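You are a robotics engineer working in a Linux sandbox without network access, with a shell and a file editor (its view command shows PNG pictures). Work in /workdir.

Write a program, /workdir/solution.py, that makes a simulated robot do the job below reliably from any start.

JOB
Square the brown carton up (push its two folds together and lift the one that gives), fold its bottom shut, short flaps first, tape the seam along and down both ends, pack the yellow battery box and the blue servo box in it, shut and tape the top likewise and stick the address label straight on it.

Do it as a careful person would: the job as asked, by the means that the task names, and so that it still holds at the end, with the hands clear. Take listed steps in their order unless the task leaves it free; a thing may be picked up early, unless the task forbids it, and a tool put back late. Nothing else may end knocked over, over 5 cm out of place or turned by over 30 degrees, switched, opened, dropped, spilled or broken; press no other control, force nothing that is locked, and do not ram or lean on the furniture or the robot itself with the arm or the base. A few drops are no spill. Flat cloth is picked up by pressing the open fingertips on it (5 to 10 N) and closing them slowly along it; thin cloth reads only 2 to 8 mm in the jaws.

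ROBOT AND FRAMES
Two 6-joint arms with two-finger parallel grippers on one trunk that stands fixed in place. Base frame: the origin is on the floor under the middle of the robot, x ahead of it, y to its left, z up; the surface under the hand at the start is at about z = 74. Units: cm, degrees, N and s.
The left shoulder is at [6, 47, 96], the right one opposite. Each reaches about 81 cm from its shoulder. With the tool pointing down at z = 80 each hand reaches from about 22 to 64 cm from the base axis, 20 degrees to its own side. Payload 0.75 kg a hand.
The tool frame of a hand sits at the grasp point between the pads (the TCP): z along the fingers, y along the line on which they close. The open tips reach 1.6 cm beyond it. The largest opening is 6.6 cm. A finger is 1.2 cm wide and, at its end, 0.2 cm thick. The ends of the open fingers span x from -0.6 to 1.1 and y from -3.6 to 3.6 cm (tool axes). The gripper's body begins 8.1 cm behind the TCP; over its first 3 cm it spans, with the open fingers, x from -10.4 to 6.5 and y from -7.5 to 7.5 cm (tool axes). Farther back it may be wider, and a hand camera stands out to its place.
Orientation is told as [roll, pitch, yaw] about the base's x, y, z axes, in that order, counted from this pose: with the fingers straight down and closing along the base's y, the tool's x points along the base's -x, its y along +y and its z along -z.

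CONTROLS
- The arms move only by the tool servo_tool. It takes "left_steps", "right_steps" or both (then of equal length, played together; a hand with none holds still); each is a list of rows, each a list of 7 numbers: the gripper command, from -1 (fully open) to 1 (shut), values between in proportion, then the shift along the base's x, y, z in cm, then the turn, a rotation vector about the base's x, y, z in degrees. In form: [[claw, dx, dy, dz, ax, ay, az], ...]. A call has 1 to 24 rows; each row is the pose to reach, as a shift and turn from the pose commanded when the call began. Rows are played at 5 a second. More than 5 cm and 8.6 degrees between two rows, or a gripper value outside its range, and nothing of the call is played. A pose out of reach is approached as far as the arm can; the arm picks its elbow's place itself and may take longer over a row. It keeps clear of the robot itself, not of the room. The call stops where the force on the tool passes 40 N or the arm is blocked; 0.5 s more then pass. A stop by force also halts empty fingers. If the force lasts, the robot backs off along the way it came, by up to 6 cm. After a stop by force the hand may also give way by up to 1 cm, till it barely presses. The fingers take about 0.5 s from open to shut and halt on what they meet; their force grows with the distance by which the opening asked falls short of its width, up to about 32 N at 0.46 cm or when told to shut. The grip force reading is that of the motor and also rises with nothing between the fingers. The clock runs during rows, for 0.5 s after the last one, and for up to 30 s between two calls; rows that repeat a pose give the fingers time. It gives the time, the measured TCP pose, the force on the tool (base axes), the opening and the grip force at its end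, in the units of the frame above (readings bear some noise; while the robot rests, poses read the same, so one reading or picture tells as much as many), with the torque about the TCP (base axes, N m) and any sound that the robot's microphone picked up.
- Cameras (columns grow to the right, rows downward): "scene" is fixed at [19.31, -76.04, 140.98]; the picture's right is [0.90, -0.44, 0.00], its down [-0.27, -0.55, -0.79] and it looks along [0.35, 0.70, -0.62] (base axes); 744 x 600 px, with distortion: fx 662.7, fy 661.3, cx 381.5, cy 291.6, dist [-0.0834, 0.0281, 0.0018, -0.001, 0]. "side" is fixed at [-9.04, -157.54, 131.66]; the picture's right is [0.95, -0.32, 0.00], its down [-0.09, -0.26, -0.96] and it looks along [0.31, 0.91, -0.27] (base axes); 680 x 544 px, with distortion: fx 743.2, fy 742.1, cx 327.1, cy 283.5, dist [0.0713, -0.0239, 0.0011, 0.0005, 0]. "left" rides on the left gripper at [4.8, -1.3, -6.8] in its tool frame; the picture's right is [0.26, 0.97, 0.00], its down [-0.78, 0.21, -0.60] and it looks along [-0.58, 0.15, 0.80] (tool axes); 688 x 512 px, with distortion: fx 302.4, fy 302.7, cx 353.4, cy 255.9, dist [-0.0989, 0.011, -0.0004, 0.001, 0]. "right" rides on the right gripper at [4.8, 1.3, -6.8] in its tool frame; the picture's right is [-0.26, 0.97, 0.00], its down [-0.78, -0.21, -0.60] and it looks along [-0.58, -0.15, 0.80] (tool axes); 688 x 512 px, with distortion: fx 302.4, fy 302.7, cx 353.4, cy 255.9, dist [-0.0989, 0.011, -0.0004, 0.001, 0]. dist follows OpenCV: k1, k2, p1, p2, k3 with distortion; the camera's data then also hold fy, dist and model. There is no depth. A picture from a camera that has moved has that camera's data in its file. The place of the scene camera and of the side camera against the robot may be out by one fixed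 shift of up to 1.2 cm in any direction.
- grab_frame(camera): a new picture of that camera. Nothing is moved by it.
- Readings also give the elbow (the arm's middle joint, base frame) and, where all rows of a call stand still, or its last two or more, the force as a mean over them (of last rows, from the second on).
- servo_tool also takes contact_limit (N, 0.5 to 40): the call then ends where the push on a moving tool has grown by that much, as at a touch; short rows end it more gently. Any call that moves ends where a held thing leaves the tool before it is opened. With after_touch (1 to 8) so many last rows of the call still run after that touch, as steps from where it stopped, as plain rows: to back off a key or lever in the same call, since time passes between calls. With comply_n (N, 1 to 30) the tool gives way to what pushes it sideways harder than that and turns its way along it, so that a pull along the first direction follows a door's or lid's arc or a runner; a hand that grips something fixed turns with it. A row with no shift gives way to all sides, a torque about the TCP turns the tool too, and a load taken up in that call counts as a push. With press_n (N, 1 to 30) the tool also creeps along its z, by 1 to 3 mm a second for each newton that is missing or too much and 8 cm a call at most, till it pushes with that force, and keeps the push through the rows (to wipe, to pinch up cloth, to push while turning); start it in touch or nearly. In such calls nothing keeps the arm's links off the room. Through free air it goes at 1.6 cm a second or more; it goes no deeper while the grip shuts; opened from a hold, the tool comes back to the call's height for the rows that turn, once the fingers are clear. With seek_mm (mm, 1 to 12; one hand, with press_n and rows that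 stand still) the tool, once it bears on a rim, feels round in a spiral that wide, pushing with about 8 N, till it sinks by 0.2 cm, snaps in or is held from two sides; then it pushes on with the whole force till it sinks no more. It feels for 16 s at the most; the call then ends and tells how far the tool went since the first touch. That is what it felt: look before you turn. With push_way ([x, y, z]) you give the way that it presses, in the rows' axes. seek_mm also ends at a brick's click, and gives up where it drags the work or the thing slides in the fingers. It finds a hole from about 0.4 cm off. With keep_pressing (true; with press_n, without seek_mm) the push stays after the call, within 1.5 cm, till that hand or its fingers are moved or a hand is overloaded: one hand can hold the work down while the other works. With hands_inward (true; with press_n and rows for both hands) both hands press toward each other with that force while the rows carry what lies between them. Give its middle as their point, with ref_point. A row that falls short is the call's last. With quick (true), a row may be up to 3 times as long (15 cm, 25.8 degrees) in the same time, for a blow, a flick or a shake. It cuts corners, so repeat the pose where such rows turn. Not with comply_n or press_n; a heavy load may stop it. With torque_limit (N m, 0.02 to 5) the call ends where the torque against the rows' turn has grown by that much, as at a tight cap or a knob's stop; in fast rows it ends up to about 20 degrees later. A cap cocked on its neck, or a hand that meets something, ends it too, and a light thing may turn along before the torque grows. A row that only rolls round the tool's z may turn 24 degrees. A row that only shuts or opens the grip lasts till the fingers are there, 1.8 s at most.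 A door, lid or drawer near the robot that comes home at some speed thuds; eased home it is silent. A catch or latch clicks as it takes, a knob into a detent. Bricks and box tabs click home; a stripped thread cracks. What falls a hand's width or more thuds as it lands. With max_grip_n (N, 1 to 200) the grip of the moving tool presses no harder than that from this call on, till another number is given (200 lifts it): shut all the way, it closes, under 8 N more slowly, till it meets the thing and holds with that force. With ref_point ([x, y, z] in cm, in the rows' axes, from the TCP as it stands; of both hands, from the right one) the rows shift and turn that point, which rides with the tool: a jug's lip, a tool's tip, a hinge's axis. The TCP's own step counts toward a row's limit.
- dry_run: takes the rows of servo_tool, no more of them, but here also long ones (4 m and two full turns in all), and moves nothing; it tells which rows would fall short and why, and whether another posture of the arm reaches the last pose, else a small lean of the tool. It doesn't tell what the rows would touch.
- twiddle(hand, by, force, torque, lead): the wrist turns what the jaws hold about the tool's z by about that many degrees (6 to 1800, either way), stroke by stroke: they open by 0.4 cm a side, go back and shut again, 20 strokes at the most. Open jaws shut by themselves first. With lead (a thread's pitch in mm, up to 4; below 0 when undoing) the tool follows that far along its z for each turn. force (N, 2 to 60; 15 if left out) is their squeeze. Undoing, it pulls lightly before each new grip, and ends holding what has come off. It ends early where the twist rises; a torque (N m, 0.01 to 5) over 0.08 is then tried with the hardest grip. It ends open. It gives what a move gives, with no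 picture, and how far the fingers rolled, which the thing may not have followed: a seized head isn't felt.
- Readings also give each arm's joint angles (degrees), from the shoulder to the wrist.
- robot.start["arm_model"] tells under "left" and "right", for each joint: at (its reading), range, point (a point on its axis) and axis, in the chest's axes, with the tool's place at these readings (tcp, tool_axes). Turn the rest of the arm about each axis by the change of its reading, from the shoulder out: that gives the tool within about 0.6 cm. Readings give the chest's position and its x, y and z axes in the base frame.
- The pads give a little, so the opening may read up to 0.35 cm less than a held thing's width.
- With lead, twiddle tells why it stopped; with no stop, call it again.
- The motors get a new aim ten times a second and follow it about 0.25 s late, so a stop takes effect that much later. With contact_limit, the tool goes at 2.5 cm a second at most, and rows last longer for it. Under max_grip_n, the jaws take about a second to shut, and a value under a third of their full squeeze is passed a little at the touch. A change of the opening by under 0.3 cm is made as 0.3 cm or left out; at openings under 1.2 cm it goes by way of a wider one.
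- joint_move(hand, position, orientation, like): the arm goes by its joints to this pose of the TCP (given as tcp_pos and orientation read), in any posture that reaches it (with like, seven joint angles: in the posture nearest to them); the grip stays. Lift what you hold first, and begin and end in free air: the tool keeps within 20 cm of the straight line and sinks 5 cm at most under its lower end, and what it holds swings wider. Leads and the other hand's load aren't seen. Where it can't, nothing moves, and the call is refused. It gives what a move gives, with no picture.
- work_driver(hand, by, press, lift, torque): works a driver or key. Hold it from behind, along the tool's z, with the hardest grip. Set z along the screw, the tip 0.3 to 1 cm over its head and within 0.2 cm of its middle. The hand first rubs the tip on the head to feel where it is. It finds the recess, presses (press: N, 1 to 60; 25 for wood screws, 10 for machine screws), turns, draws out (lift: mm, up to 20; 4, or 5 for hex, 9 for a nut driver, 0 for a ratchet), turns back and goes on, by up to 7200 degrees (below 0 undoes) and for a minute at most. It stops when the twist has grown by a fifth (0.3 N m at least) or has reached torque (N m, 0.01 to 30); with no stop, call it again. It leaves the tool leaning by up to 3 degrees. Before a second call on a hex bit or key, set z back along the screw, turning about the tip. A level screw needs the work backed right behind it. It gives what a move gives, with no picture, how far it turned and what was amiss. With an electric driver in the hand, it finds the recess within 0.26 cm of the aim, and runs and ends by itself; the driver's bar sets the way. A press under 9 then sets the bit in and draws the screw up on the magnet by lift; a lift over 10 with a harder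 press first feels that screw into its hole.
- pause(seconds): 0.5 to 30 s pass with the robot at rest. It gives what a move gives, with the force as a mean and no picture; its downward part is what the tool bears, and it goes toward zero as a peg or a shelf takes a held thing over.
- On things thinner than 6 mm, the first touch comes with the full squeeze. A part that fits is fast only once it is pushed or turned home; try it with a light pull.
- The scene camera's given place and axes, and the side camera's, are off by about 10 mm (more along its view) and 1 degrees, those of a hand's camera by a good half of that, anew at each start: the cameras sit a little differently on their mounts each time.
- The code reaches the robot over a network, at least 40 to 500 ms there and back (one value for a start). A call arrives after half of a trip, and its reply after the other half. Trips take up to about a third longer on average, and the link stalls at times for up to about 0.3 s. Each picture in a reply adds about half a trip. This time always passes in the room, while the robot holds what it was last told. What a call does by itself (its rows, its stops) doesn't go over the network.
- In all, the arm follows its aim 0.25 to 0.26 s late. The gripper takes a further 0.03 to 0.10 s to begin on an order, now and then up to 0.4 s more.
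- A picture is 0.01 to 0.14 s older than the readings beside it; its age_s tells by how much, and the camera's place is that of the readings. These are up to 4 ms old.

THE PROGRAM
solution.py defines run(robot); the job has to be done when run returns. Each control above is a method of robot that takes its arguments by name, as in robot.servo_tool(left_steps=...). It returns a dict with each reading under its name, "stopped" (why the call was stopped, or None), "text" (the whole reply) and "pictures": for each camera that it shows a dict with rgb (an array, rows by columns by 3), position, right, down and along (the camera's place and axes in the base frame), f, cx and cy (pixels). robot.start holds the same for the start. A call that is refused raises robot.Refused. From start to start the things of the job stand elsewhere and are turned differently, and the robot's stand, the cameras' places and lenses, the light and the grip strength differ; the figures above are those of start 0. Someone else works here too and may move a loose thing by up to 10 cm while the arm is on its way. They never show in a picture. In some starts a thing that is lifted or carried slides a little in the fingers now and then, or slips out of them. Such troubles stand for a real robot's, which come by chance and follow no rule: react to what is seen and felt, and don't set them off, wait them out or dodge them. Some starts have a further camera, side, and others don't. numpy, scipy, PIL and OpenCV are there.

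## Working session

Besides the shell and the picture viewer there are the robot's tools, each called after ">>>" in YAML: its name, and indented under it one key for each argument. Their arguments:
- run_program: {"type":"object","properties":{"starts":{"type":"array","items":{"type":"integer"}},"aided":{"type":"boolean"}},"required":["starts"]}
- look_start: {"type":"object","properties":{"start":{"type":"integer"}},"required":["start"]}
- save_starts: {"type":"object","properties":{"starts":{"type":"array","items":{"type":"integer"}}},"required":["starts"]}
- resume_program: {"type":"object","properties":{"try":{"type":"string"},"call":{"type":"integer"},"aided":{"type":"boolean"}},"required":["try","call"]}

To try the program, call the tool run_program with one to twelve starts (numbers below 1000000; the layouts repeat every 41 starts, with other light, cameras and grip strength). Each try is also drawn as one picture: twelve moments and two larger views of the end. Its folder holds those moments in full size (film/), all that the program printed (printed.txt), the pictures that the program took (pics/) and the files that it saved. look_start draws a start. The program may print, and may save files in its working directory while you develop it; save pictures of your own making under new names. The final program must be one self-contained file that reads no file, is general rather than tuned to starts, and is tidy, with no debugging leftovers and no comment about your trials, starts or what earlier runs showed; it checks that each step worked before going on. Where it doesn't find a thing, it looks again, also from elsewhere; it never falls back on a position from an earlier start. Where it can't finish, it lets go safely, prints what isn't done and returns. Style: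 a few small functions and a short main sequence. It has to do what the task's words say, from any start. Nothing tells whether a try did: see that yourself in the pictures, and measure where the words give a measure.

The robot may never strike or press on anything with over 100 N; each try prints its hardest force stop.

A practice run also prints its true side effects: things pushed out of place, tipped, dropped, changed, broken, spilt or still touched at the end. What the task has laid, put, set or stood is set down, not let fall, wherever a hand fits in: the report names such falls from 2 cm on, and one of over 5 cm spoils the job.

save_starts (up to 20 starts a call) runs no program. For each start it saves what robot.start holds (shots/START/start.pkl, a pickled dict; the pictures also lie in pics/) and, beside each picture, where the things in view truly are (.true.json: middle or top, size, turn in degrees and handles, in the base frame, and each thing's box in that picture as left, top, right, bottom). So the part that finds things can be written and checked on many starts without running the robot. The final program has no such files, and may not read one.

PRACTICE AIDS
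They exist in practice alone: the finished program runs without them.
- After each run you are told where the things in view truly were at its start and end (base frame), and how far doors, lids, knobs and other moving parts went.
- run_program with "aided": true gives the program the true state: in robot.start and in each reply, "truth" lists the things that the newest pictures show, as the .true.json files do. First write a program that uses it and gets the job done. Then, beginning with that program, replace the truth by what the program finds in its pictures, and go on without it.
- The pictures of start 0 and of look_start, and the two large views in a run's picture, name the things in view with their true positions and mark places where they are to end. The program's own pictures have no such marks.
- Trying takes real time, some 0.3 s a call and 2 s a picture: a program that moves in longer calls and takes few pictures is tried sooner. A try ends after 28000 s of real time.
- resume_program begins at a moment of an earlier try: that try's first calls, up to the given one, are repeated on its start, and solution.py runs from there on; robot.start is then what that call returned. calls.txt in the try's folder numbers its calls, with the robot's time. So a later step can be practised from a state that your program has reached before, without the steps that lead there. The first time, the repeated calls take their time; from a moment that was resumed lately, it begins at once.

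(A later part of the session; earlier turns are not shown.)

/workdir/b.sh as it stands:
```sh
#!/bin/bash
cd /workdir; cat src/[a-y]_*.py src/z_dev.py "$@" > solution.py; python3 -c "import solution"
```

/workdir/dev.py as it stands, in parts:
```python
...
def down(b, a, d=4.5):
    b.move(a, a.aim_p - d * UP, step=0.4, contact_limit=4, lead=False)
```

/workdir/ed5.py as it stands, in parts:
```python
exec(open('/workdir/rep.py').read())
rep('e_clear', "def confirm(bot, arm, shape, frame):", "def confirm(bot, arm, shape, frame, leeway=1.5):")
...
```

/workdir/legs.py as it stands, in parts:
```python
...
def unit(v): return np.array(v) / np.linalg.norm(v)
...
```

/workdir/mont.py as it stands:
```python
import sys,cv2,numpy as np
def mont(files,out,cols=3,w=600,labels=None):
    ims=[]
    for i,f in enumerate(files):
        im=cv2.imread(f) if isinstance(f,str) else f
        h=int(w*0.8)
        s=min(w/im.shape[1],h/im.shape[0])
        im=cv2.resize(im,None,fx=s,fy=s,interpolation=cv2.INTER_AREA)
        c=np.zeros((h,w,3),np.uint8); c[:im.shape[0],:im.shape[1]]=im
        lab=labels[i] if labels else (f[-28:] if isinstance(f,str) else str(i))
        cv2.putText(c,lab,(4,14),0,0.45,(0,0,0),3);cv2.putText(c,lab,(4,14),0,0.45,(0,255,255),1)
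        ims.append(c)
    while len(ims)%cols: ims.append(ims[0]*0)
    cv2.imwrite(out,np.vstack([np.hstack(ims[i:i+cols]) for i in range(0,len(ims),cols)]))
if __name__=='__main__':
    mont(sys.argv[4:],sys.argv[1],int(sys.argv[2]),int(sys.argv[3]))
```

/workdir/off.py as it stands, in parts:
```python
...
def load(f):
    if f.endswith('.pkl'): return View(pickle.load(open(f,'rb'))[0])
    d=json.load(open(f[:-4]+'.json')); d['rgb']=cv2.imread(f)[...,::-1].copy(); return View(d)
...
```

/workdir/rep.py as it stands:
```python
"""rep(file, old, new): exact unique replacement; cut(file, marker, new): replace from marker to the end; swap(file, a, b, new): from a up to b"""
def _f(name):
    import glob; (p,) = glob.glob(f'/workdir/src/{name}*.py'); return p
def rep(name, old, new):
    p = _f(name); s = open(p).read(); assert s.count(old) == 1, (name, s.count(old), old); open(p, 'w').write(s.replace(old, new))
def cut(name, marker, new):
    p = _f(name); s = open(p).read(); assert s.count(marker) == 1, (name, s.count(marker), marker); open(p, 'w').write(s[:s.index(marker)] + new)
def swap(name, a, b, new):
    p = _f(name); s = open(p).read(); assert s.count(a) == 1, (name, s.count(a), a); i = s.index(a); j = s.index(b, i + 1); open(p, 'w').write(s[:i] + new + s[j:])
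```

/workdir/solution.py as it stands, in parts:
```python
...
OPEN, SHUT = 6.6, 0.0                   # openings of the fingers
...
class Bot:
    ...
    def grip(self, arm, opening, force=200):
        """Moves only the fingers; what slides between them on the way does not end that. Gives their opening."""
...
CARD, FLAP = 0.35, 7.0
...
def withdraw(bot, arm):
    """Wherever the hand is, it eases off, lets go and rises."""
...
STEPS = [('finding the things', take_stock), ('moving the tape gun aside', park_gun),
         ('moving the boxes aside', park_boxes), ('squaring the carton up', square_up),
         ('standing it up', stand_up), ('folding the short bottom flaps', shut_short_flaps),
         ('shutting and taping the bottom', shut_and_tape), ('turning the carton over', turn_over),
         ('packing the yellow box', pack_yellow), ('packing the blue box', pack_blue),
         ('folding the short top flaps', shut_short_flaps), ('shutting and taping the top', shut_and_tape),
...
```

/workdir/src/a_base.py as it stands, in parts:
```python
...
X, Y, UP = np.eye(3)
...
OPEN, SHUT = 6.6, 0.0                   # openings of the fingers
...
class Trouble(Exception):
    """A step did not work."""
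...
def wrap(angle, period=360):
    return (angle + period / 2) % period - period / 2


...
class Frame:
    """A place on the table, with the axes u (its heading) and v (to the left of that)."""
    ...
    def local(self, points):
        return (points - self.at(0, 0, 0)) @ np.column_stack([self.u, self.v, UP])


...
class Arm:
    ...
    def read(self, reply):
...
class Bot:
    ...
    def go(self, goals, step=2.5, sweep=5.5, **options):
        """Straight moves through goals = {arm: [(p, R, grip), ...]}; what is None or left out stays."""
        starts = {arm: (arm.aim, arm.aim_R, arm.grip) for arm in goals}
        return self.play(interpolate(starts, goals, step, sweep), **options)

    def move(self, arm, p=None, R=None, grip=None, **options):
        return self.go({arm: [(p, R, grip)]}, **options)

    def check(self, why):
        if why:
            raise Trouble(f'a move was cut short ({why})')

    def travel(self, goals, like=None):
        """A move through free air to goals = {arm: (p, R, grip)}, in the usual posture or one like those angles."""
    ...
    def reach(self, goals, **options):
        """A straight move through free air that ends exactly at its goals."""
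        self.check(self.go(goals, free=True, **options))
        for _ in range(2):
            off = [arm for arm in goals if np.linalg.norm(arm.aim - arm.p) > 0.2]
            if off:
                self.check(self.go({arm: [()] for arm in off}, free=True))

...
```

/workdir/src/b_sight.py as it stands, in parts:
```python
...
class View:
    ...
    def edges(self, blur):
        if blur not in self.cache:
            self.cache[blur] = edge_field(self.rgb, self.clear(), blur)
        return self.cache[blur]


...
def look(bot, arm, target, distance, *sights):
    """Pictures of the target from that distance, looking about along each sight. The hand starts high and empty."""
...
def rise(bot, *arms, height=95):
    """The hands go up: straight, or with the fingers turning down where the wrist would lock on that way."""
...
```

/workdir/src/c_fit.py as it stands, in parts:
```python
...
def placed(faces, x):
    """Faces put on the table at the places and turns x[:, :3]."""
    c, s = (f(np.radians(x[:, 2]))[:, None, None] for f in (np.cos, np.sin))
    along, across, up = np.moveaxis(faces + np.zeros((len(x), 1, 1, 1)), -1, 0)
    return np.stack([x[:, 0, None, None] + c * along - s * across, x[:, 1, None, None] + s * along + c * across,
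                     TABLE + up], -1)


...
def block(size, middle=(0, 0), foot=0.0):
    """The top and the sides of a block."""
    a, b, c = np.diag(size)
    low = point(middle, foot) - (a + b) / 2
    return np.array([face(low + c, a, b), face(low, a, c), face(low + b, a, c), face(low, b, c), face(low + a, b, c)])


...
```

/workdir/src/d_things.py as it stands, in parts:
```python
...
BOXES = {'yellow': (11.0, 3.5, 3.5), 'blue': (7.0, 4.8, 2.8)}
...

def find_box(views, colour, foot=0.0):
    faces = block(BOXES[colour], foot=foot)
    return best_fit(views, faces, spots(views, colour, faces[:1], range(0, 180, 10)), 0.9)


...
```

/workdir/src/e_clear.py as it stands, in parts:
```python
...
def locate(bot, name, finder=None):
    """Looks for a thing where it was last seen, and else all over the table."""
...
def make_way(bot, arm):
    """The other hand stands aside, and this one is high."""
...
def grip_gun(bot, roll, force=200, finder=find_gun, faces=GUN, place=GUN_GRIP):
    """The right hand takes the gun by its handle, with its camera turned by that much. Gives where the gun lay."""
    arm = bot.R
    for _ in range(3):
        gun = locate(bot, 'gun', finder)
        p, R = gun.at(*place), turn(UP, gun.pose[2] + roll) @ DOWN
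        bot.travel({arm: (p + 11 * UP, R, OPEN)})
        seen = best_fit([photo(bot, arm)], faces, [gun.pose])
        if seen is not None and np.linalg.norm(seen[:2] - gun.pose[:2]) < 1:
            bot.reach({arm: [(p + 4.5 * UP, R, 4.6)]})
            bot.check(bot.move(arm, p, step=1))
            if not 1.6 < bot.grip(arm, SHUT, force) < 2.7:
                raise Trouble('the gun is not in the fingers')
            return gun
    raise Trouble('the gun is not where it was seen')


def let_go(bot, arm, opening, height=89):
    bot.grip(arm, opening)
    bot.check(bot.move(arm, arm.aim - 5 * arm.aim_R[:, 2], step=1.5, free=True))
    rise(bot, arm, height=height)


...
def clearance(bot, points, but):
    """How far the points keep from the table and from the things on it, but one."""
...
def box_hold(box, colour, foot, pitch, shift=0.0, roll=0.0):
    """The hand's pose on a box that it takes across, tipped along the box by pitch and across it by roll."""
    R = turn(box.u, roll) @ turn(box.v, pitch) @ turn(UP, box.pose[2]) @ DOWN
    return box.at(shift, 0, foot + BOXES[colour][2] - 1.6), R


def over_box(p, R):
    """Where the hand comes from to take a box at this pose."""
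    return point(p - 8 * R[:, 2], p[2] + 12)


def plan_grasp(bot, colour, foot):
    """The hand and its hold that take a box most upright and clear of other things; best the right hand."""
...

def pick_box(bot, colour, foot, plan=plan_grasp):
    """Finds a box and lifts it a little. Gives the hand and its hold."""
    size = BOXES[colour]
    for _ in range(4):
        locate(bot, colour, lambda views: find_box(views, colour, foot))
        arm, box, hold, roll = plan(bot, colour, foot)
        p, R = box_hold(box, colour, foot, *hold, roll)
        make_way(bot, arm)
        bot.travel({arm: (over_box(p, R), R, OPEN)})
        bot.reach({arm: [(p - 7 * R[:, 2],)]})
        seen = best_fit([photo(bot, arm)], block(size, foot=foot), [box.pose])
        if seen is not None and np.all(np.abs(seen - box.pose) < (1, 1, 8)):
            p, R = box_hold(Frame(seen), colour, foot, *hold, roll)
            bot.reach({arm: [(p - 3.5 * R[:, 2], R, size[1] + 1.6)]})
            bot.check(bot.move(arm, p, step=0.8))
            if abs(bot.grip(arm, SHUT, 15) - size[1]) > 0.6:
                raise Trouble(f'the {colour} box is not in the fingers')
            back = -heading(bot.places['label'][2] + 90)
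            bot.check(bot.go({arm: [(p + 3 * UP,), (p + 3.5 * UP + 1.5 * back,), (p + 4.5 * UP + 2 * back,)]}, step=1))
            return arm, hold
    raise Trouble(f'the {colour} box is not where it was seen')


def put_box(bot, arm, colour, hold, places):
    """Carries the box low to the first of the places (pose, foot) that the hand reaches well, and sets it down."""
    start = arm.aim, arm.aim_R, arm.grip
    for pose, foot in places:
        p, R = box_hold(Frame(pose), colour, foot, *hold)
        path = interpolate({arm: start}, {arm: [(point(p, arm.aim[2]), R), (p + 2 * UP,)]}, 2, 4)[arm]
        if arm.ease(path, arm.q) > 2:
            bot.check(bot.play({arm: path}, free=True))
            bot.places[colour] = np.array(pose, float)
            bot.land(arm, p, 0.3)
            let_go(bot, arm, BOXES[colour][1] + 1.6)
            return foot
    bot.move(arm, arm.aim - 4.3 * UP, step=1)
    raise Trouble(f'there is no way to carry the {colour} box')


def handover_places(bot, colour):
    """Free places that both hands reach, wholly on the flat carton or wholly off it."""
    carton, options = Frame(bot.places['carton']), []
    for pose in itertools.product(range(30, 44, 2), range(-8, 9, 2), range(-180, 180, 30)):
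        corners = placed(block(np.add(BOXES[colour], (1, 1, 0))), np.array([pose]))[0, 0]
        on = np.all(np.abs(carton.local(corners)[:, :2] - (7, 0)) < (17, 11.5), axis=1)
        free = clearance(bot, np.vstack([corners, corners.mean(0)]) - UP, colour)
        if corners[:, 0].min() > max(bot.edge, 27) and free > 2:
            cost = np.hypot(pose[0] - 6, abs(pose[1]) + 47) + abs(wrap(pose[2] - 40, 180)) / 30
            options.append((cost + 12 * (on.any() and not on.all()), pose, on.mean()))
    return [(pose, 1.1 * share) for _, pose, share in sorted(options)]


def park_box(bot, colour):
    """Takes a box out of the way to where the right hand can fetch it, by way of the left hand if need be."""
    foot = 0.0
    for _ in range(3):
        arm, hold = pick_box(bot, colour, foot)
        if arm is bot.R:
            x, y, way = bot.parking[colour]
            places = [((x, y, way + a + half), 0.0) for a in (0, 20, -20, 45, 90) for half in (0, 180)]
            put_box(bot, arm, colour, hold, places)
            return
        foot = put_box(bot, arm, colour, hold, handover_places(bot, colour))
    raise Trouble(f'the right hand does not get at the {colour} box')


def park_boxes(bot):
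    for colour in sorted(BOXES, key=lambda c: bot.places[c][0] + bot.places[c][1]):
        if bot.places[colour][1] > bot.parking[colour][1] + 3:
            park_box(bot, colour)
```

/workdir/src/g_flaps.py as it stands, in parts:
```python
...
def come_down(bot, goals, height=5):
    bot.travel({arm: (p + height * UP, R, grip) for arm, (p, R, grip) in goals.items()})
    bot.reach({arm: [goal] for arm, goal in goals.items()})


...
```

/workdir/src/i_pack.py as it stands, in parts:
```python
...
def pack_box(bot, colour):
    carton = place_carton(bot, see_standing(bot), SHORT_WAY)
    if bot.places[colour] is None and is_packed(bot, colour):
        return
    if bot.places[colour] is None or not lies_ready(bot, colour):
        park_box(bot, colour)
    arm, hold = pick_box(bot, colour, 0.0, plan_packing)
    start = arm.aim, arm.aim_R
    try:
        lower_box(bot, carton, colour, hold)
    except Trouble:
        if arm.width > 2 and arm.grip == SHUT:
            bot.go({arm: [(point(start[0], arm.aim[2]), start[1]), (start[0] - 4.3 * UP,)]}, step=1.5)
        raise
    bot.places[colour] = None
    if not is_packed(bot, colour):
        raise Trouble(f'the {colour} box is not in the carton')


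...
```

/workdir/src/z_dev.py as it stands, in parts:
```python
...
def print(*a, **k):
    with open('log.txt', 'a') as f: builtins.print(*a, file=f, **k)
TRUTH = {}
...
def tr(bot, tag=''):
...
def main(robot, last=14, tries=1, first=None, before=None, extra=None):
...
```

View /workdir/v/a.png

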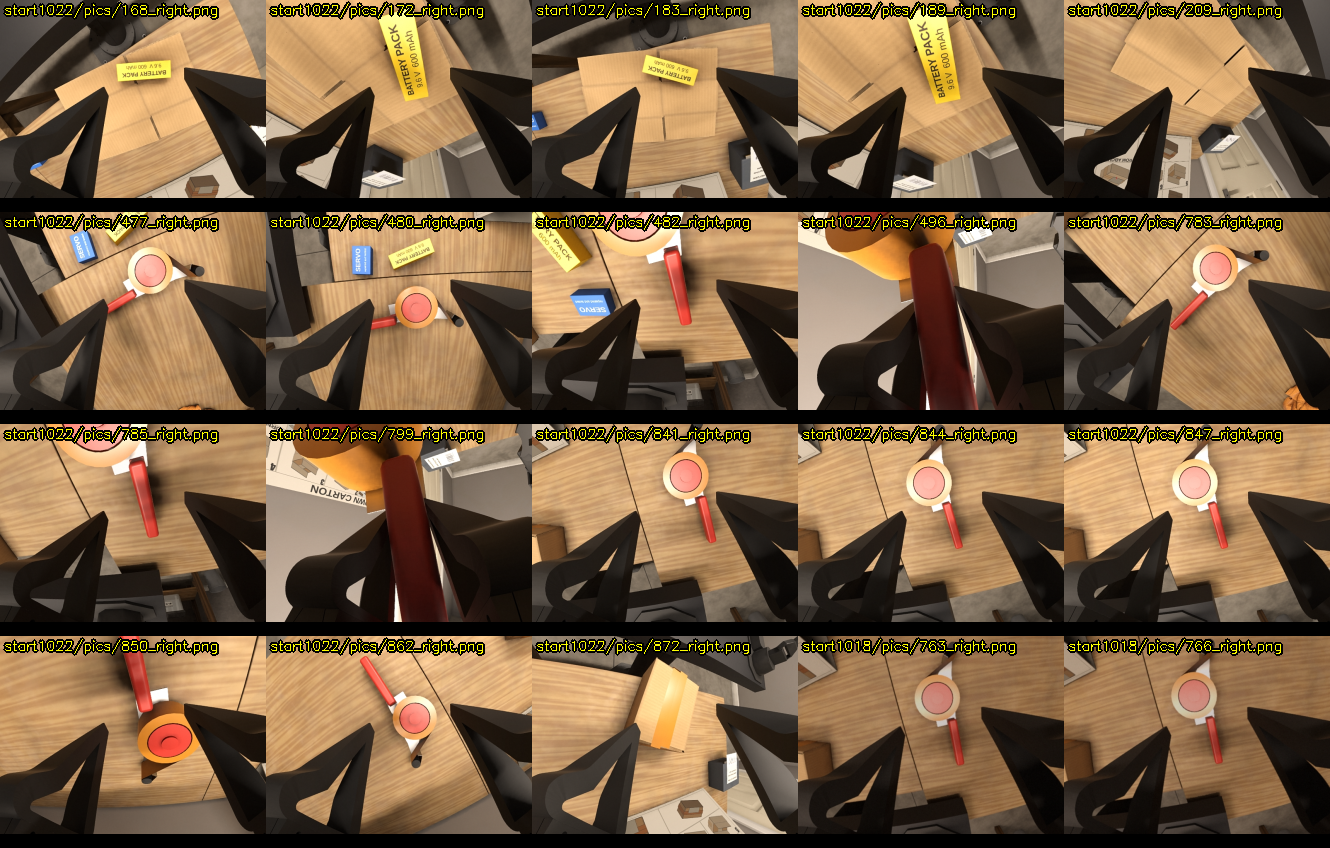

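View /workdir/v/b.png

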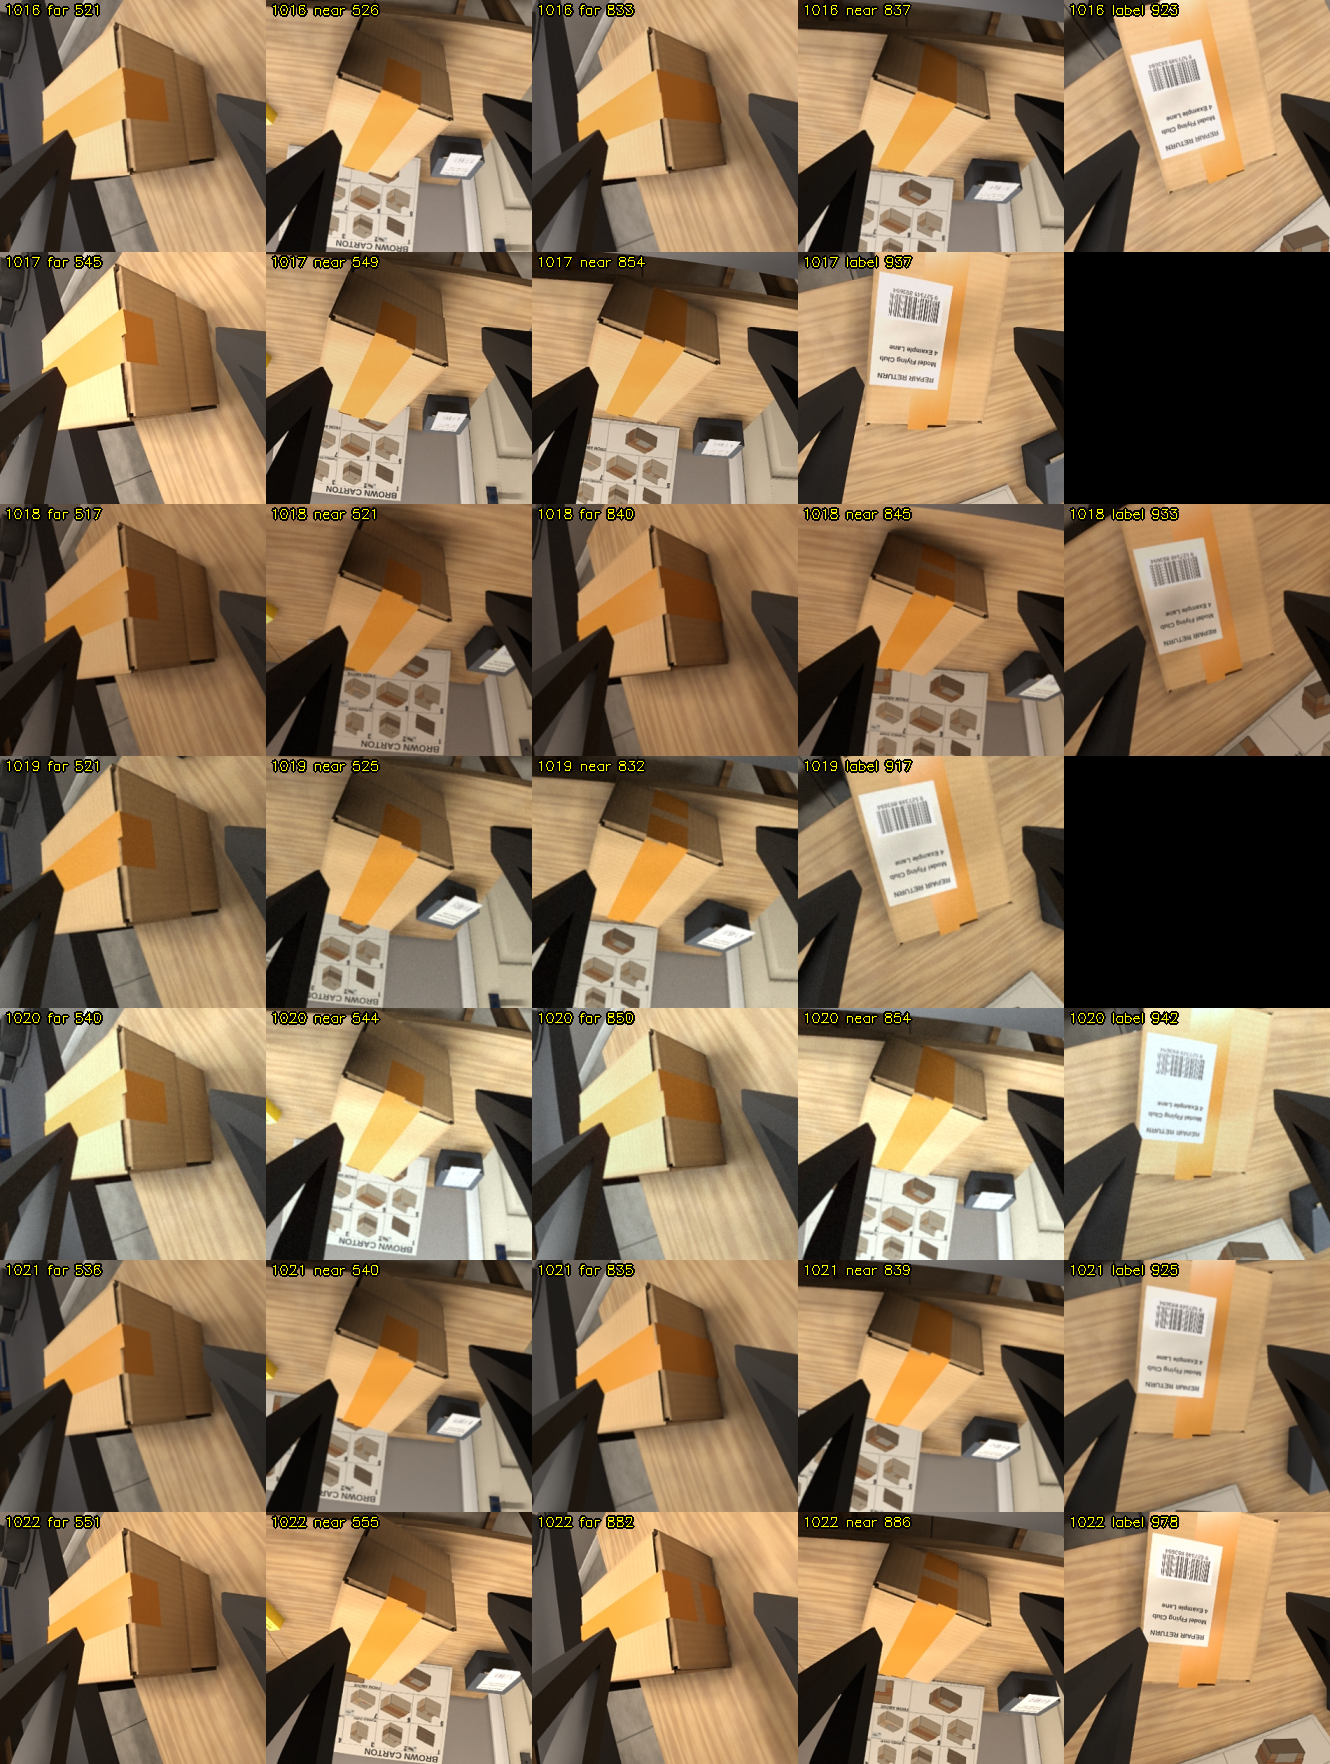

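```bash
cd /workdir && R=runs/132_start1022; grep grab_frame $R/calls.txt | awk '{print $1}' | head -28 | tr '\n' ' '; echo; sed -n 146,160p $R/calls.txt | tr '\n' ';'; ls runs/132_start1017/pics | grep "^8[45].*png" | tr '\n' ' '; python3 mont.py v/a.png 2 400 runs/132_start1017/pics/850_right.png runs/132_start1019/pics/828_right.png; sed -n '/    def land/,/^    def grip/p' src/a_base.py | cut -c1-150; sed -n '/^def clearance/,/^def /p' src/*.py | cut -c1-150; sed -n '/^def spots/,/^def best_fit/p' src/*.py | cut -c1-150; sed -n '/^def main/,$p' src/z_dev.py | cut -c1-200 | head -50; sed -n '/^def take_stock/,/^def grip_gun/p' src/e_clear.py | cut -c1-150
```

```text
8 12 15 18 22 26 30 38 41 45 49 53 56 60 67 70 82 86 91 107 112 136 140 150 155 174 178 189 
146 358.6 s servo_tool;147 360.4 s servo_tool;148 365.4 s servo_tool;149 366.5 s pause;150 366.6 s grab_frame;151 372.5 s servo_tool;152 373.3 s servo_tool;153 374.5 s servo_tool;154 375.3 s servo_tool;155 375.3 s grab_frame;156 376.5 s servo_tool;157 377.3 s servo_tool;158 378.1 s servo_tool;159 379.6 s servo_tool;160 382.2 s servo_tool;841_right.png 845_right.png 850_right.png 854_right.png 858_right.png     def land(self, arm, p, most=1.3):
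        """The hand comes down on what is expected at p. Gives how much higher that was."""
        self.reach({arm: [(p + 1.6 * UP,), (p + 0.9 * UP,)]}, step=1)
        self.sink(arm, p, most, 0.5)
        return (arm.p - p) * UP

    def feel(self, arm, p):
        """The hand lands at p and lifts off again. Gives how much higher than p it has landed."""
        higher = self.land(arm, p)
        self.reach({arm: [(p + higher + 0.9 * UP,)]}, step=0.7)
        return higher

    def grip(self, arm, opening, force=200):
def clearance(bot, points, but):
    """How far the points keep from the table and from the things on it, but one."""
    shapes = [('label', LABEL), ('label', FEEDER[1:]), ('gun', HANDLE), ('gun', block((17.5, 12.5, 5.5), (6.6, 0))),
              ('carton', block((LENGTH + 1, WIDTH + 1, ON_FLAPS if bot.rim else 0)))]
    gaps = [points[:, 2] - TABLE + 0.5]
    for name, faces in shapes + [(colour, block(size)) for colour, size in BOXES.items()]:
        if name != but and faces[..., 2].max() > 0 and bot.places[name] is not None:
            local = Frame(bot.places[name]).local(points)
            gaps.append(np.maximum(faces.min((0, 1)) - local, local - faces.max((0, 1))).max(1))
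    return np.min(gaps)


def box_hold(box, colour, foot, pitch, shift=0.0, roll=0.0):
def spots(views, colour, outlines, turns):
    """The two likeliest poses at which these level outlines are filled with that colour."""
    points = grid(Plan.low, Plan.high, TABLE + outlines[0][0, 2], 3)
    plan, scores = mosaic(views, [tint(v, colour) for v in views], points).astype(np.float32), []
    for angle in turns:
        inside = np.zeros((121, 121), np.float32)
        for outline in outlines:
            cv2.fillConvexPoly(inside, np.round(60 + 3 * outline @ turn(UP, angle).T)[:, :2].astype(np.int32), 1)
        around = cv2.dilate(inside, np.ones((9, 9))) - inside
        scores.append(cv2.filter2D(plan, -1, inside / inside.sum() - 0.5 * around / around.sum(),
                                   borderType=cv2.BORDER_CONSTANT))
    scores, out = np.array(scores), []
    while len(out) < 2 and scores.max() > 0.25:
        k, i, j = np.unravel_index(scores.argmax(), scores.shape)
        out.append((*points[i, j, :2], turns[k]))
        scores[:, np.linalg.norm(points - points[i, j], axis=-1) < 7] = 0
    return out


def best_fit(views, faces, guesses, least=0.6):
def main(robot, last=14, tries=1, first=None, before=None, extra=None):
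    bot, k0 = restore(robot)
    if before: before(bot)
    for k in range(k0 if first is None else first, last + 1):
        STEP[0] = k; print('==', k, STEPS[k][0], f'(t={bot.robot.time:.0f})')
        try:
            if not attempt(bot, STEPS[k][1], tries): print('GAVE UP'); return
        except Exception: print('BUG', traceback.format_exc()); shot(bot, 'bug'); return
        ck(bot, f's{k}')
    if extra:
        try: extra(bot)
        except Exception: print('BUG', traceback.format_exc()); tr(bot); shot(bot, 'bug', ('scene', 'side', 'left', 'right'))
    print('END')
def peek(bot, tag=''):
    """fresh truth"""
    bot.robot.grab_frame(camera='scene'); tr(bot, tag)
def gt(bot, tag=''):
    """the gun's roller: aimed, by the hand's pose and by the truth"""
    bot.robot.grab_frame(camera='scene'); c, R = bot.carton, bot.R
    t = TRUTH['red tape gun']; A, r = in_hand(getattr(bot, 'seat', SEAT), ROLLER); top = np.array([0, 0, c.rim + CARD]); G0 = R.R @ A
    def res(x):
        G = spin(x) @ G0; return np.r_[(G @ [-9.33, -1.66, 0] - mapped(t['handles'][0]) + mapped(t['centre'])) / 0.07, (np.degrees(np.arccos(G[2, 2])) - t['tilt']) / 0.4, wrap(bearing(G[:, 0]) - t['ya
    x = least_squares(res, np.zeros(3)).x; true = mapped(t['centre']) + spin(x) @ G0 @ (ROLLER * [1, 1, 0])
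    walls = [TRUTH[n] for n in ('left wall', 'right wall')]
    print(f'[{bot.robot.calls}] {tag} aim{fm(c.local(R.aim + R.aim_R @ r) - top)} hand{fm(c.local(R.p + R.R @ r) - top)} true{fm(c.local(true) - top)} rot{fm(G0.T @ x, 0)} F{fm(c.local(R.force) - c.lo
          *[f'{TRUTH[n]["now"]:.0f}' for n in sorted(TRUTH) if n.startswith(('front', 'back')) and 'flap' in n])
def ct(bot, stop):
    bot.robot.grab_frame(camera='scene'); F = stop[0]; w = [mapped(TRUTH[n]['centre']) for n in ('brown carton', 'back wall', 'left wall', 'right wall')]
    print(f'[{bot.robot.calls}]', fm(stop[1:]), *[f'{a.side[0]} lag{fm(F.local(a.aim) - F.local(a.p))} rot{fm(rotvec(a.aim_R @ a.R.T), 0)} F{a.force @ F.v:.0f} q{fm(a.q[3:], 0)}' for a in bot.arms], '
def bt(bot, colour, tag):
    peek(bot, tag); t = TRUTH[NAMES[colour]]; print('      box', fm(bot.carton.local(mapped(t['centre']))), round(wrap(t['yaw'] + GAUGE[0][2] - bot.carton.pose[2] - 90, 180)), t.get('tilt'), 'age', bo
def lt(bot, tag, cams=('scene',)):
    shot(bot, tag, cams); t = TRUTH['address label']; L = bot.L
    print(f'[{bot.robot.calls}] {tag} L{fm(L.p)} lag{fm(L.aim - L.p)} F{fm(L.force, 0)} w {L.width} q{fm(L.q, 0)} label{fm(mapped(t["centre"]))} {t["yaw"] + GAUGE[0][2]:.1f} t{t.get("tilt")} age {bot.
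LITE = True     # no calls of its own, so that the robot does just what the final program does
if LITE:
    _shot = shot
    def shot(bot, tag, cams=('scene', 'side')):
        if tag in ('fail', 'bug'): _shot(bot, tag, cams)
    def peek(bot, tag=''): tr(bot, tag)
    def gt(bot, tag=''):
        c, R = bot.carton, bot.R; r = in_hand(getattr(bot, 'seat', SEAT), ROLLER)[1]; top = np.array([0, 0, c.rim + CARD])
        print(f'[{bot.robot.calls}] {tag} aim{fm(c.local(R.aim + R.aim_R @ r) - top)} hand{fm(c.local(R.p + R.R @ r) - top)} F{fm(c.local(R.force) - c.local(0 * UP), 0)} w {R.width} q{fm(R.q[3:], 0)}'
    def ct(bot, stop): tr(bot, fm(stop[1:]))
    def bt(bot, colour, tag): tr(bot, tag)
    def lt(bot, tag, cams=None): tr(bot, tag)
    def ck(bot, tag):
        if tag == 'mid': tag = f's{STEP[0] - 1}'
        bot.calls = bot.robot.calls; keep(f'ck_{tag}_T{bot.robot.time:.1f}', bot); print('CKPT', tag, 'call', bot.calls, 'time', bot.robot.time)
def take_stock(bot):
    views = survey(bot)
    for name, finder in FINDERS.items():
        bot.places[name] = finder(views)
    bot.edge = find_edge(views)
    print('edge', bot.edge)  #DEV
    gauge(bot)  #DEV
    for name in FINDERS:
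        if bot.places[name] is None:
            locate(bot, name)
    corners = flat_carton(np.array([bot.places['carton'], opening_place(bot)]))
    row = min(-43, corners[..., 1].min() - 5)
    bot.parking = {'blue': (35, row, 85), 'yellow': (48, row, 20), 'gun': (45, min(row - 15, bot.places['gun'][1]), 0)}


def grip_gun(bot, roll, force=200, finder=find_gun, faces=GUN, place=GUN_GRIP):
```

View /workdir/v/a.png

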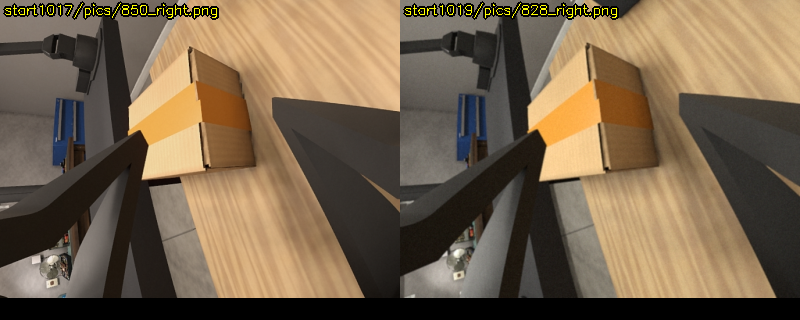

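```bash
cd /workdir && sed -n 138,150p runs/132_start1022/calls.txt | tr '\n' ';'; cat > probe.py <<'E'
def run(robot):
    s = robot.start
    print(s['stopped'], {k: s[k] for k in s if k.startswith('right_') and k[6:] in ('tcp_pos', 'orientation', 'width', 'force', 'grasp_force')})
    for c in ('right', 'scene'):
        r = robot.grab_frame(camera=c)
    print([t for t in r.get('truth', []) if 'yellow' in str(t)][:1])
E
cp probe.py solution.py; sed -n '/    def reach/,/^    def land/p' src/a_base.py | cut -c1-150
```

```text
138 347.5 s servo_tool;139 348.3 s servo_tool;140 348.3 s grab_frame;141 349.5 s servo_tool;142 351.1 s servo_tool;143 353.7 s servo_tool;144 355.8 s servo_tool;145 357.1 s servo_tool;146 358.6 s servo_tool;147 360.4 s servo_tool;148 365.4 s servo_tool;149 366.5 s pause;150 366.6 s grab_frame;    def reach(self, goals, **options):
        """A straight move through free air that ends exactly at its goals."""
        self.check(self.go(goals, free=True, **options))
        for _ in range(2):
            off = [arm for arm in goals if np.linalg.norm(arm.aim - arm.p) > 0.2]
            if off:
                self.check(self.go({arm: [()] for arm in off}, free=True))

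    def bear(self, arm, force):
        """The hand goes on down until it pushes with that force, or nearly so where the arm is soft."""
        gone = 0
        while gone == 0 or (gone < 3.5 and arm.force[2] < force - 0.5):
            step = np.clip((force - arm.force[2]) / 20, 0.25, 0.7)
            gone += step
            self.check(self.move(arm, arm.aim - step * UP, step=0.5))
        if arm.force[2] < force / 2:
            raise Trouble('the hand meets nothing to press on')

    def sink(self, arm, p, most, give):
        """The hand comes down by small steps, that much past p at most, till what it meets holds it back by give."""
        lag, force = np.clip(arm.p[2] - arm.aim[2], 0, 0.25) + give, max(arm.force[2], 0) + 12
        for height in np.arange(0.5, -most, -0.44 * give):
            if self.move(arm, p + height * UP) or arm.p[2] - arm.aim[2] > lag or arm.force[2] > force:
                break
        print('   landed', arm.side, (arm.p - p)[2].round(2), 'aim', round(height, 2), 'lag', round(lag, 2), 'F', round(force - 12), arm.force[2])  #D

    def land(self, arm, p, most=1.3):
```

>>> resume_program:
  try: "132_start1022"
  call: 143
  aided: true

```text
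start 1022: the program ran to its end; ended at 354 s after 2 calls; force stops 1, the hardest at 43 N; side effects: parcel pack is still touched; picture: runs/136_start1022/film.png
truly, at the start (base frame, cm): brown carton middle [39.0, 0.8, 74.2], turned -100.0 degrees; yellow battery box middle [49.6, 15.2, 75.7], turned -89.0 degrees; brown carton inside top [35.1, 1.5, 81.3], turned -100.0 degrees; blue servo box middle [59.3, -1.3, 75.4], turned 58.0 degrees; address label middle [58.0, 18.0, 81.5], turned -90.0 degrees; brown carton back wall middle [36.6, -13.0, 75.1], turned to 178.0 degrees (shut 90.0, open 0.0); brown carton back bottom flap middle [28.6, -11.6, 75.1], turned to 0.0 degrees (shut 90.0, open 0.0); brown carton right wall middle [36.0, -16.0, 74.4], turned to 2.0 degrees (shut 90.0, open 0.0); brown carton right bottom flap middle [28.4, -14.6, 74.4], turned to -0.0 degrees (shut 90.0, open 0.0); brown carton back top flap middle [44.6, -14.4, 75.1], turned to 0.0 degrees (shut 90.0, open 0.0); brown carton right top flap middle [43.7, -17.3, 74.4], turned to -0.0 degrees (shut 90.0, open 0.0); brown carton front bottom flap middle [31.0, 2.2, 74.2], turned to 0.0 degrees (shut 90.0, open 0.0); brown carton left wall middle [39.5, 3.7, 74.8], turned to 2.0 degrees (shut 90.0, open 0.0); brown carton left bottom flap middle [31.9, 5.1, 74.8], turned to 0.0 degrees (shut 90.0, open 0.0); brown carton front top flap middle [47.0, -0.6, 74.2], turned to 0.0 degrees (shut 90.0, open 0.0); brown carton left top flap middle [47.2, 2.4, 74.8], turned to 0.0 degrees (shut 90.0, open 0.0)
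truly, at the end (base frame, cm): brown carton middle [39.0, 0.8, 74.2], turned -100.0 degrees; yellow battery box middle [32.2, 0.6, 76.9], turned -119.0 degrees; brown carton inside top [35.1, 1.4, 81.3], turned -100.0 degrees; blue servo box middle [35.6, -43.3, 75.4], turned 84.0 degrees; address label middle [58.0, 18.0, 81.5], turned -90.0 degrees; brown carton front bottom flap middle [31.0, 2.2, 74.2], turned to 0.0 degrees (shut 90.0, open 0.0); brown carton left bottom flap middle [31.9, 5.1, 74.8], turned to 0.4 degrees (shut 90.0, open 0.0); brown carton left wall middle [39.5, 3.7, 74.8], turned to 2.0 degrees (shut 90.0, open 0.0); brown carton back bottom flap middle [28.6, -11.6, 75.0], turned to 0.4 degrees (shut 90.0, open 0.0); brown carton back wall middle [36.6, -13.0, 75.1], turned to 178.0 degrees (shut 90.0, open 0.0); brown carton front top flap middle [47.0, -0.6, 74.2], turned to -0.0 degrees (shut 90.0, open 0.0); brown carton left top flap middle [47.2, 2.4, 74.8], turned to 0.0 degrees (shut 90.0, open 0.0); brown carton right bottom flap middle [28.4, -14.6, 74.4], turned to -0.0 degrees (shut 90.0, open 0.0); brown carton right wall middle [36.1, -16.0, 74.4], turned to 2.0 degrees (shut 90.0, open 0.0); brown carton back top flap middle [44.6, -14.4, 75.1], turned to 0.0 degrees (shut 90.0, open 0.0); brown carton right top flap middle [43.7, -17.3, 74.4], turned to -0.0 degrees (shut 90.0, open 0.0)
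truly, parts that move: brown carton back wall turns from 90 (shut) to 0 (open) degrees: 178 at the start, 178 to 178 on the way, 178 at the end; brown carton back bottom flap turns from 90 (shut) to 0 (open) degrees: 0 at the start, 0 to 0.4 on the way, 0.4 at the end; brown carton right wall turns from 90 (shut) to 0 (open) degrees: 2 at the start, 2 to 2 on the way, 2 at the end; brown carton right bottom flap turns from 90 (shut) to 0 (open) degrees: -0 at the start, -0 to -0 on the way, -0 at the end; brown carton back top flap turns from 90 (shut) to 0 (open) degrees: 0 at the start, 0 to 0 on the way, 0 at the end; brown carton right top flap turns from 90 (shut) to 0 (open) degrees: -0 at the start, -0 to -0 on the way, -0 at the end; brown carton front bottom flap turns from 90 (shut) to 0 (open) degrees: 0 at the start, 0 to 0 on the way, 0 at the end; brown carton left wall turns from 90 (shut) to 0 (open) degrees: 2 at the start, 2 to 2 on the way, 2 at the end
None {'right_tcp_pos': [32.26, 0.65, 78.56], 'right_orientation': [0.4, 0.6, 58.5], 'right_force': [1.0, 1.6, 7.2], 'right_width': 3.48, 'right_grasp_force': 15.1}
[{'name': 'yellow battery box', 'centre': [32.2, 0.6, 76.9], 'size': [11.0, 3.5, 3.5], 'yaw': -119.0, 'tilt': 2, 'foot_top_z': [74.9, 78.8]}]
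```

```bash
cd /workdir && cp -r src old/src_v1 && python3 - <<'E'
exec(open('/workdir/rep.py').read())
rep('d_', """def find_box(views, colour, foot=0.0):
    faces = block(BOXES[colour], foot=foot)
""", """def find_box(views, colour, foot=0.0, size=None):
    faces = block(size or BOXES[colour], foot=foot)
""")
rep('e_', """def grip_gun(bot,""", '''def come_down(bot, arm, p, step):
    """The open fingers go down on both sides of a thing; they stop short if it was moved since the last look."""
    bot.check(bot.move(arm, p, step=step))
    print('   came down', (arm.p - p).round(2), arm.force)  #DEV
    if arm.p[2] - p[2] > 0.7:
        raise Trouble('the fingers have come down on something')


def grip_gun(bot,''')
rep('e_', """            bot.check(bot.move(arm, p, step=1))
            if not 1.6""", """            come_down(bot, arm, p, 1)
            if not 1.6""")
swap('e_', "def pick_box(", "        arm, box, hold, roll = plan(", '''def on_carton(bot, size, pose):
    """The share of a box's corners that lie on the flat carton."""
    if bot.rim is not None:
        return 0.0
    corners = Frame(bot.places['carton']).local(placed(block(size), np.array([pose]))[0, 0])
    return np.all(np.abs(corners[:, :2] - (7, 0)) < (17, 11.5), axis=1).mean()


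def locate_box(bot, colour, size):
    """Finds a box that stands as these sizes tell. Gives how high above the table its foot is."""
    def foot():
        return 1.1 * on_carton(bot, size, bot.places[colour])

    locate(bot, colour, lambda views: find_box(views, colour, foot(), size))
    return foot()


def lay_flat(bot, colour):
    """Pushes over a box that stands on its side, toward where there is room and away from the table's edges."""
    length, high, thick = BOXES[colour]
    above = locate_box(bot, colour, (length, thick, high)) + high - thick + 0.5
    arm, box, (pitch, _), roll = plan_grasp(bot, colour, above)
    p, R = box_hold(box, colour, above, pitch, 0, roll)
    way = max((box.v, -box.v), key=lambda v: min(clearance(bot, (p + 5 * v)[None], colour), 3) + v @ unit(X - Y))
    make_way(bot, arm)
    bot.travel({arm: (over_box(p, R), R, OPEN)})
    bot.reach({arm: [(p - 7 * R[:, 2],), (p,)]}, step=1)
    tr(bot, f'astride {way}')  #DEV
    bot.check(bot.go({arm: [(p + side * way + up * UP,) for side, up in ((1.9, 0), (4, 0.9), (6, 0.9))]}, step=0.5))
    rise(bot, arm)


def pick_box(bot, colour, plan=plan_grasp):
    """Finds a box and lifts it a little. Gives the hand and its hold."""
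    size = BOXES[colour]
    for _ in range(4):
        try:
            foot = locate_box(bot, colour, size)
        except Trouble:
            lay_flat(bot, colour)
            continue
''')
rep('e_', """            bot.check(bot.move(arm, p, step=0.8))
            if abs(bot.grip""", """            come_down(bot, arm, p, 0.8)
            if abs(bot.grip""")
rep('e_', '''    """Carries the box low to the first of the places (pose, foot) that the hand reaches well, and sets it down."""''',
          '''    """Carries the box low to the first of the places that the hand reaches well, and sets it down."""''')
rep('e_', """    for pose, foot in places:
        p, R = box_hold(Frame(pose), colour, foot, *hold)
""", """    for pose in places:
        p, R = box_hold(Frame(pose), colour, 1.1 * on_carton(bot, BOXES[colour], pose), *hold)
""")
rep('e_', """            let_go(bot, arm, BOXES[colour][1] + 1.6)
            return foot
""", """            let_go(bot, arm, BOXES[colour][1] + 1.6)
            return
""")
swap('e_', "def handover_places(", "def park_boxes(", '''def handover_places(bot, colour):
    """Free places that both hands reach, wholly on the flat carton or wholly off it."""
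    size, options = np.add(BOXES[colour], (1, 1, 0)), []
    for pose in itertools.product(range(30, 44, 2), range(-8, 9, 2), range(-180, 180, 30)):
        corners = placed(block(size), np.array([pose]))[0, 0]
        free = clearance(bot, np.vstack([corners, corners.mean(0)]) - UP, colour)
        if corners[:, 0].min() > max(bot.edge, 27) and free > 2:
            cost = np.hypot(pose[0] - 6, abs(pose[1]) + 47) + abs(wrap(pose[2] - 40, 180)) / 30
            options.append((cost + 12 * (0 < on_carton(bot, size, pose) < 1), pose))
    return [pose for _, pose in sorted(options)]


def park_box(bot, colour):
    """Takes a box out of the way to where the right hand can fetch it, by way of the left hand if need be."""
    for _ in range(3):
        arm, hold = pick_box(bot, colour)
        if arm is bot.R:
            x, y, way = bot.parking[colour]
            places = [(x, y, way + a + half) for a in (0, 20, -20, 45, 90) for half in (0, 180)]
            put_box(bot, arm, colour, hold, places)
            return
        put_box(bot, arm, colour, hold, handover_places(bot, colour))
    raise Trouble(f'the right hand does not get at the {colour} box')


''')
rep('i_', "pick_box(bot, colour, 0.0, plan_packing)", "pick_box(bot, colour, plan_packing)")
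rep('e_', "        return 1.1 * on_carton(bot, size, bot.places[colour])", "        return FLAT * on_carton(bot, size, bot.places[colour])")
rep('e_', "colour, 1.1 * on_carton(", "colour, FLAT * on_carton(")
E
grep -n "FLAT\b" src/*.py | head; sed -n 1,16p src/d_things.py | cut -c1-150; grep -n "pick_box\|put_box\|handover_places\|locate_box" src/*.py | cut -c1-140; sed -n '/^def restore/,/^def main/p' src/z_dev.py | cut -c1-200; cat e.py
```

```text
src/e_clear.py:174:        return FLAT * on_carton(bot, size, bot.places[colour])
src/e_clear.py:226:        p, R = box_hold(Frame(pose), colour, FLAT * on_carton(bot, BOXES[colour], pose), *hold)


# ---------------------------------------------------------------- the things

CARD, FLAP = 0.35, 7.0
LENGTH, WIDTH, HEIGHT = 20.0, 14.0, 9.1         # inside the carton
BOXES = {'yellow': (11.0, 3.5, 3.5), 'blue': (7.0, 4.8, 2.8)}


def tube(corner_angle, upper, lower=None):
    """The carton's faces about its middle, its length along x. Flaps go round from the one at -y, 0 is straight."""
    a = np.radians(corner_angle)
    side = np.column_stack([np.cos(a), np.sin(a), 0 * a])
    corner, faces = -LENGTH / 2 * X - WIDTH / 2 * side, []
    for k, way in enumerate((X + 0 * side, side, -X + 0 * side, -side)):
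        length, half = (WIDTH, HEIGHT / 2 - CARD) if k % 2 else (LENGTH, HEIGHT / 2)
src/e_clear.py:171:def locate_box(bot, colour, size):
src/e_clear.py:183:    above = locate_box(bot, colour, (length, thick, high)) + high - thick + 0.5
src/e_clear.py:195:def pick_box(bot, colour, plan=plan_grasp):
src/e_clear.py:200:            foot = locate_box(bot, colour, size)
src/e_clear.py:222:def put_box(bot, arm, colour, hold, places):
src/e_clear.py:238:def handover_places(bot, colour):
src/e_clear.py:253:        arm, hold = pick_box(bot, colour)
src/e_clear.py:257:            put_box(bot, arm, colour, hold, places)
src/e_clear.py:259:        put_box(bot, arm, colour, hold, handover_places(bot, colour))
src/i_pack.py:115:    arm, hold = pick_box(bot, colour, plan_packing)
def restore(robot):
    if robot.start['time_s'] < 1: return Bot(Spy(robot)), 0
    import glob
    c = [(abs(float(f.split('_T')[-1][:-3]) - robot.start['time_s']), f) for f in glob.glob('/workdir/runs/*/*_ck_*_T*.pk')]
    def miss(f): return sum(np.abs(a.q - np.delete(robot.start[a.side + '_joint angles'], 2)).sum() for a in fetch(f)[0].arms)
    path = min([f for d, f in sorted(c)[:6]], key=miss); print('from', path, robot.start['time_s'], miss(path))
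    bot, T = fetch(path); TRUTH.update(T); bot.robot = Spy(robot, bot.calls); GAUGE[0] = getattr(bot, 'gauge', np.zeros(3)); bot.reply = robot.start
    for k, v in dict(edge=26, heard='', taped=False, corner=2, flaps=np.zeros(4), rim=None).items():
        if not hasattr(bot, k): setattr(bot, k, v)
    if miss(path) > 1:
        bot.note(robot.start)
        for a in bot.arms: a.rest(); a.busy = False; a.grip = OPEN if a.width > 3 else SHUT
    tag = path.split('_ck_')[1].split('_T')[0]
    return bot, (OLD[tag] if tag in OLD else int(tag[1:])) + 1
def main(robot, last=14, tries=1, first=None, before=None, extra=None):
def run(robot):
    main(robot, last=14, tries=4)
```

```bash
cd /workdir && python3 - <<'E'
exec(open('/workdir/rep.py').read())
rep('d_', "CARD, FLAP = 0.35, 7.0\n", "CARD, FLAP = 0.35, 7.0\nFLAT = 1.1                                      # thickness of the flat carton\n")
E
cat > e_tip.py <<'E'
def blue_now(bot, tag):
    bot.robot.grab_frame(camera='right'); bot.robot.grab_frame(camera='left'); bot.robot.grab_frame(camera='scene')
    t = TRUTH['blue servo box']; print('BLUE', tag, t['centre'], t['yaw'], t.get('tilt'))
def tip_blue(bot):
    for off in (4.7, -4.7, 4.3, -5.0):
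        try: foot = locate_box(bot, 'blue', BOXES['blue'])
        except Trouble: return
        arm, box, hold, roll = plan_grasp(bot, 'blue', foot)
        p, R = box_hold(box, 'blue', foot, hold[0], 0, roll); p = p + off * box.v
        make_way(bot, arm); bot.travel({arm: (over_box(p, R), R, OPEN)}); bot.reach({arm: [(p - 3.5 * R[:, 2], R, 6.4)]})
        bot.move(arm, p, step=0.8); print('on top', arm.p - p, arm.force)
        with contextlib.suppress(Trouble): bot.grip(arm, SHUT, 15)
        withdraw(bot, arm); blue_now(bot, 'tipped?')
        if TRUTH['blue servo box']['centre'][2] > 76.1: return
_lay = lay_flat
def lay_flat(bot, colour):
    _lay(bot, colour); blue_now(bot, 'laid')
def run(robot):
    natural = abs(robot.start['truth'][0]['centre'][0] - 49.6) < 0.05
    if not natural: STEPS.insert(2, ('tip', tip_blue))
    main(robot, last=2 if natural else 3, tries=4, extra=lambda bot: blue_now(bot, 'end'))
E
./b.sh e_tip.py && python3 -c "import ast;ast.parse(open('solution.py').read())"; python3 - <<'E'
import pickle
for s in (31, 5):
    try: print(pickle.load(open(f'/workdir/shots/{s}/start.pkl', 'rb')).keys().__contains__('truth'))
    except Exception as e: print(e)
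E
```

```text
False
False
```

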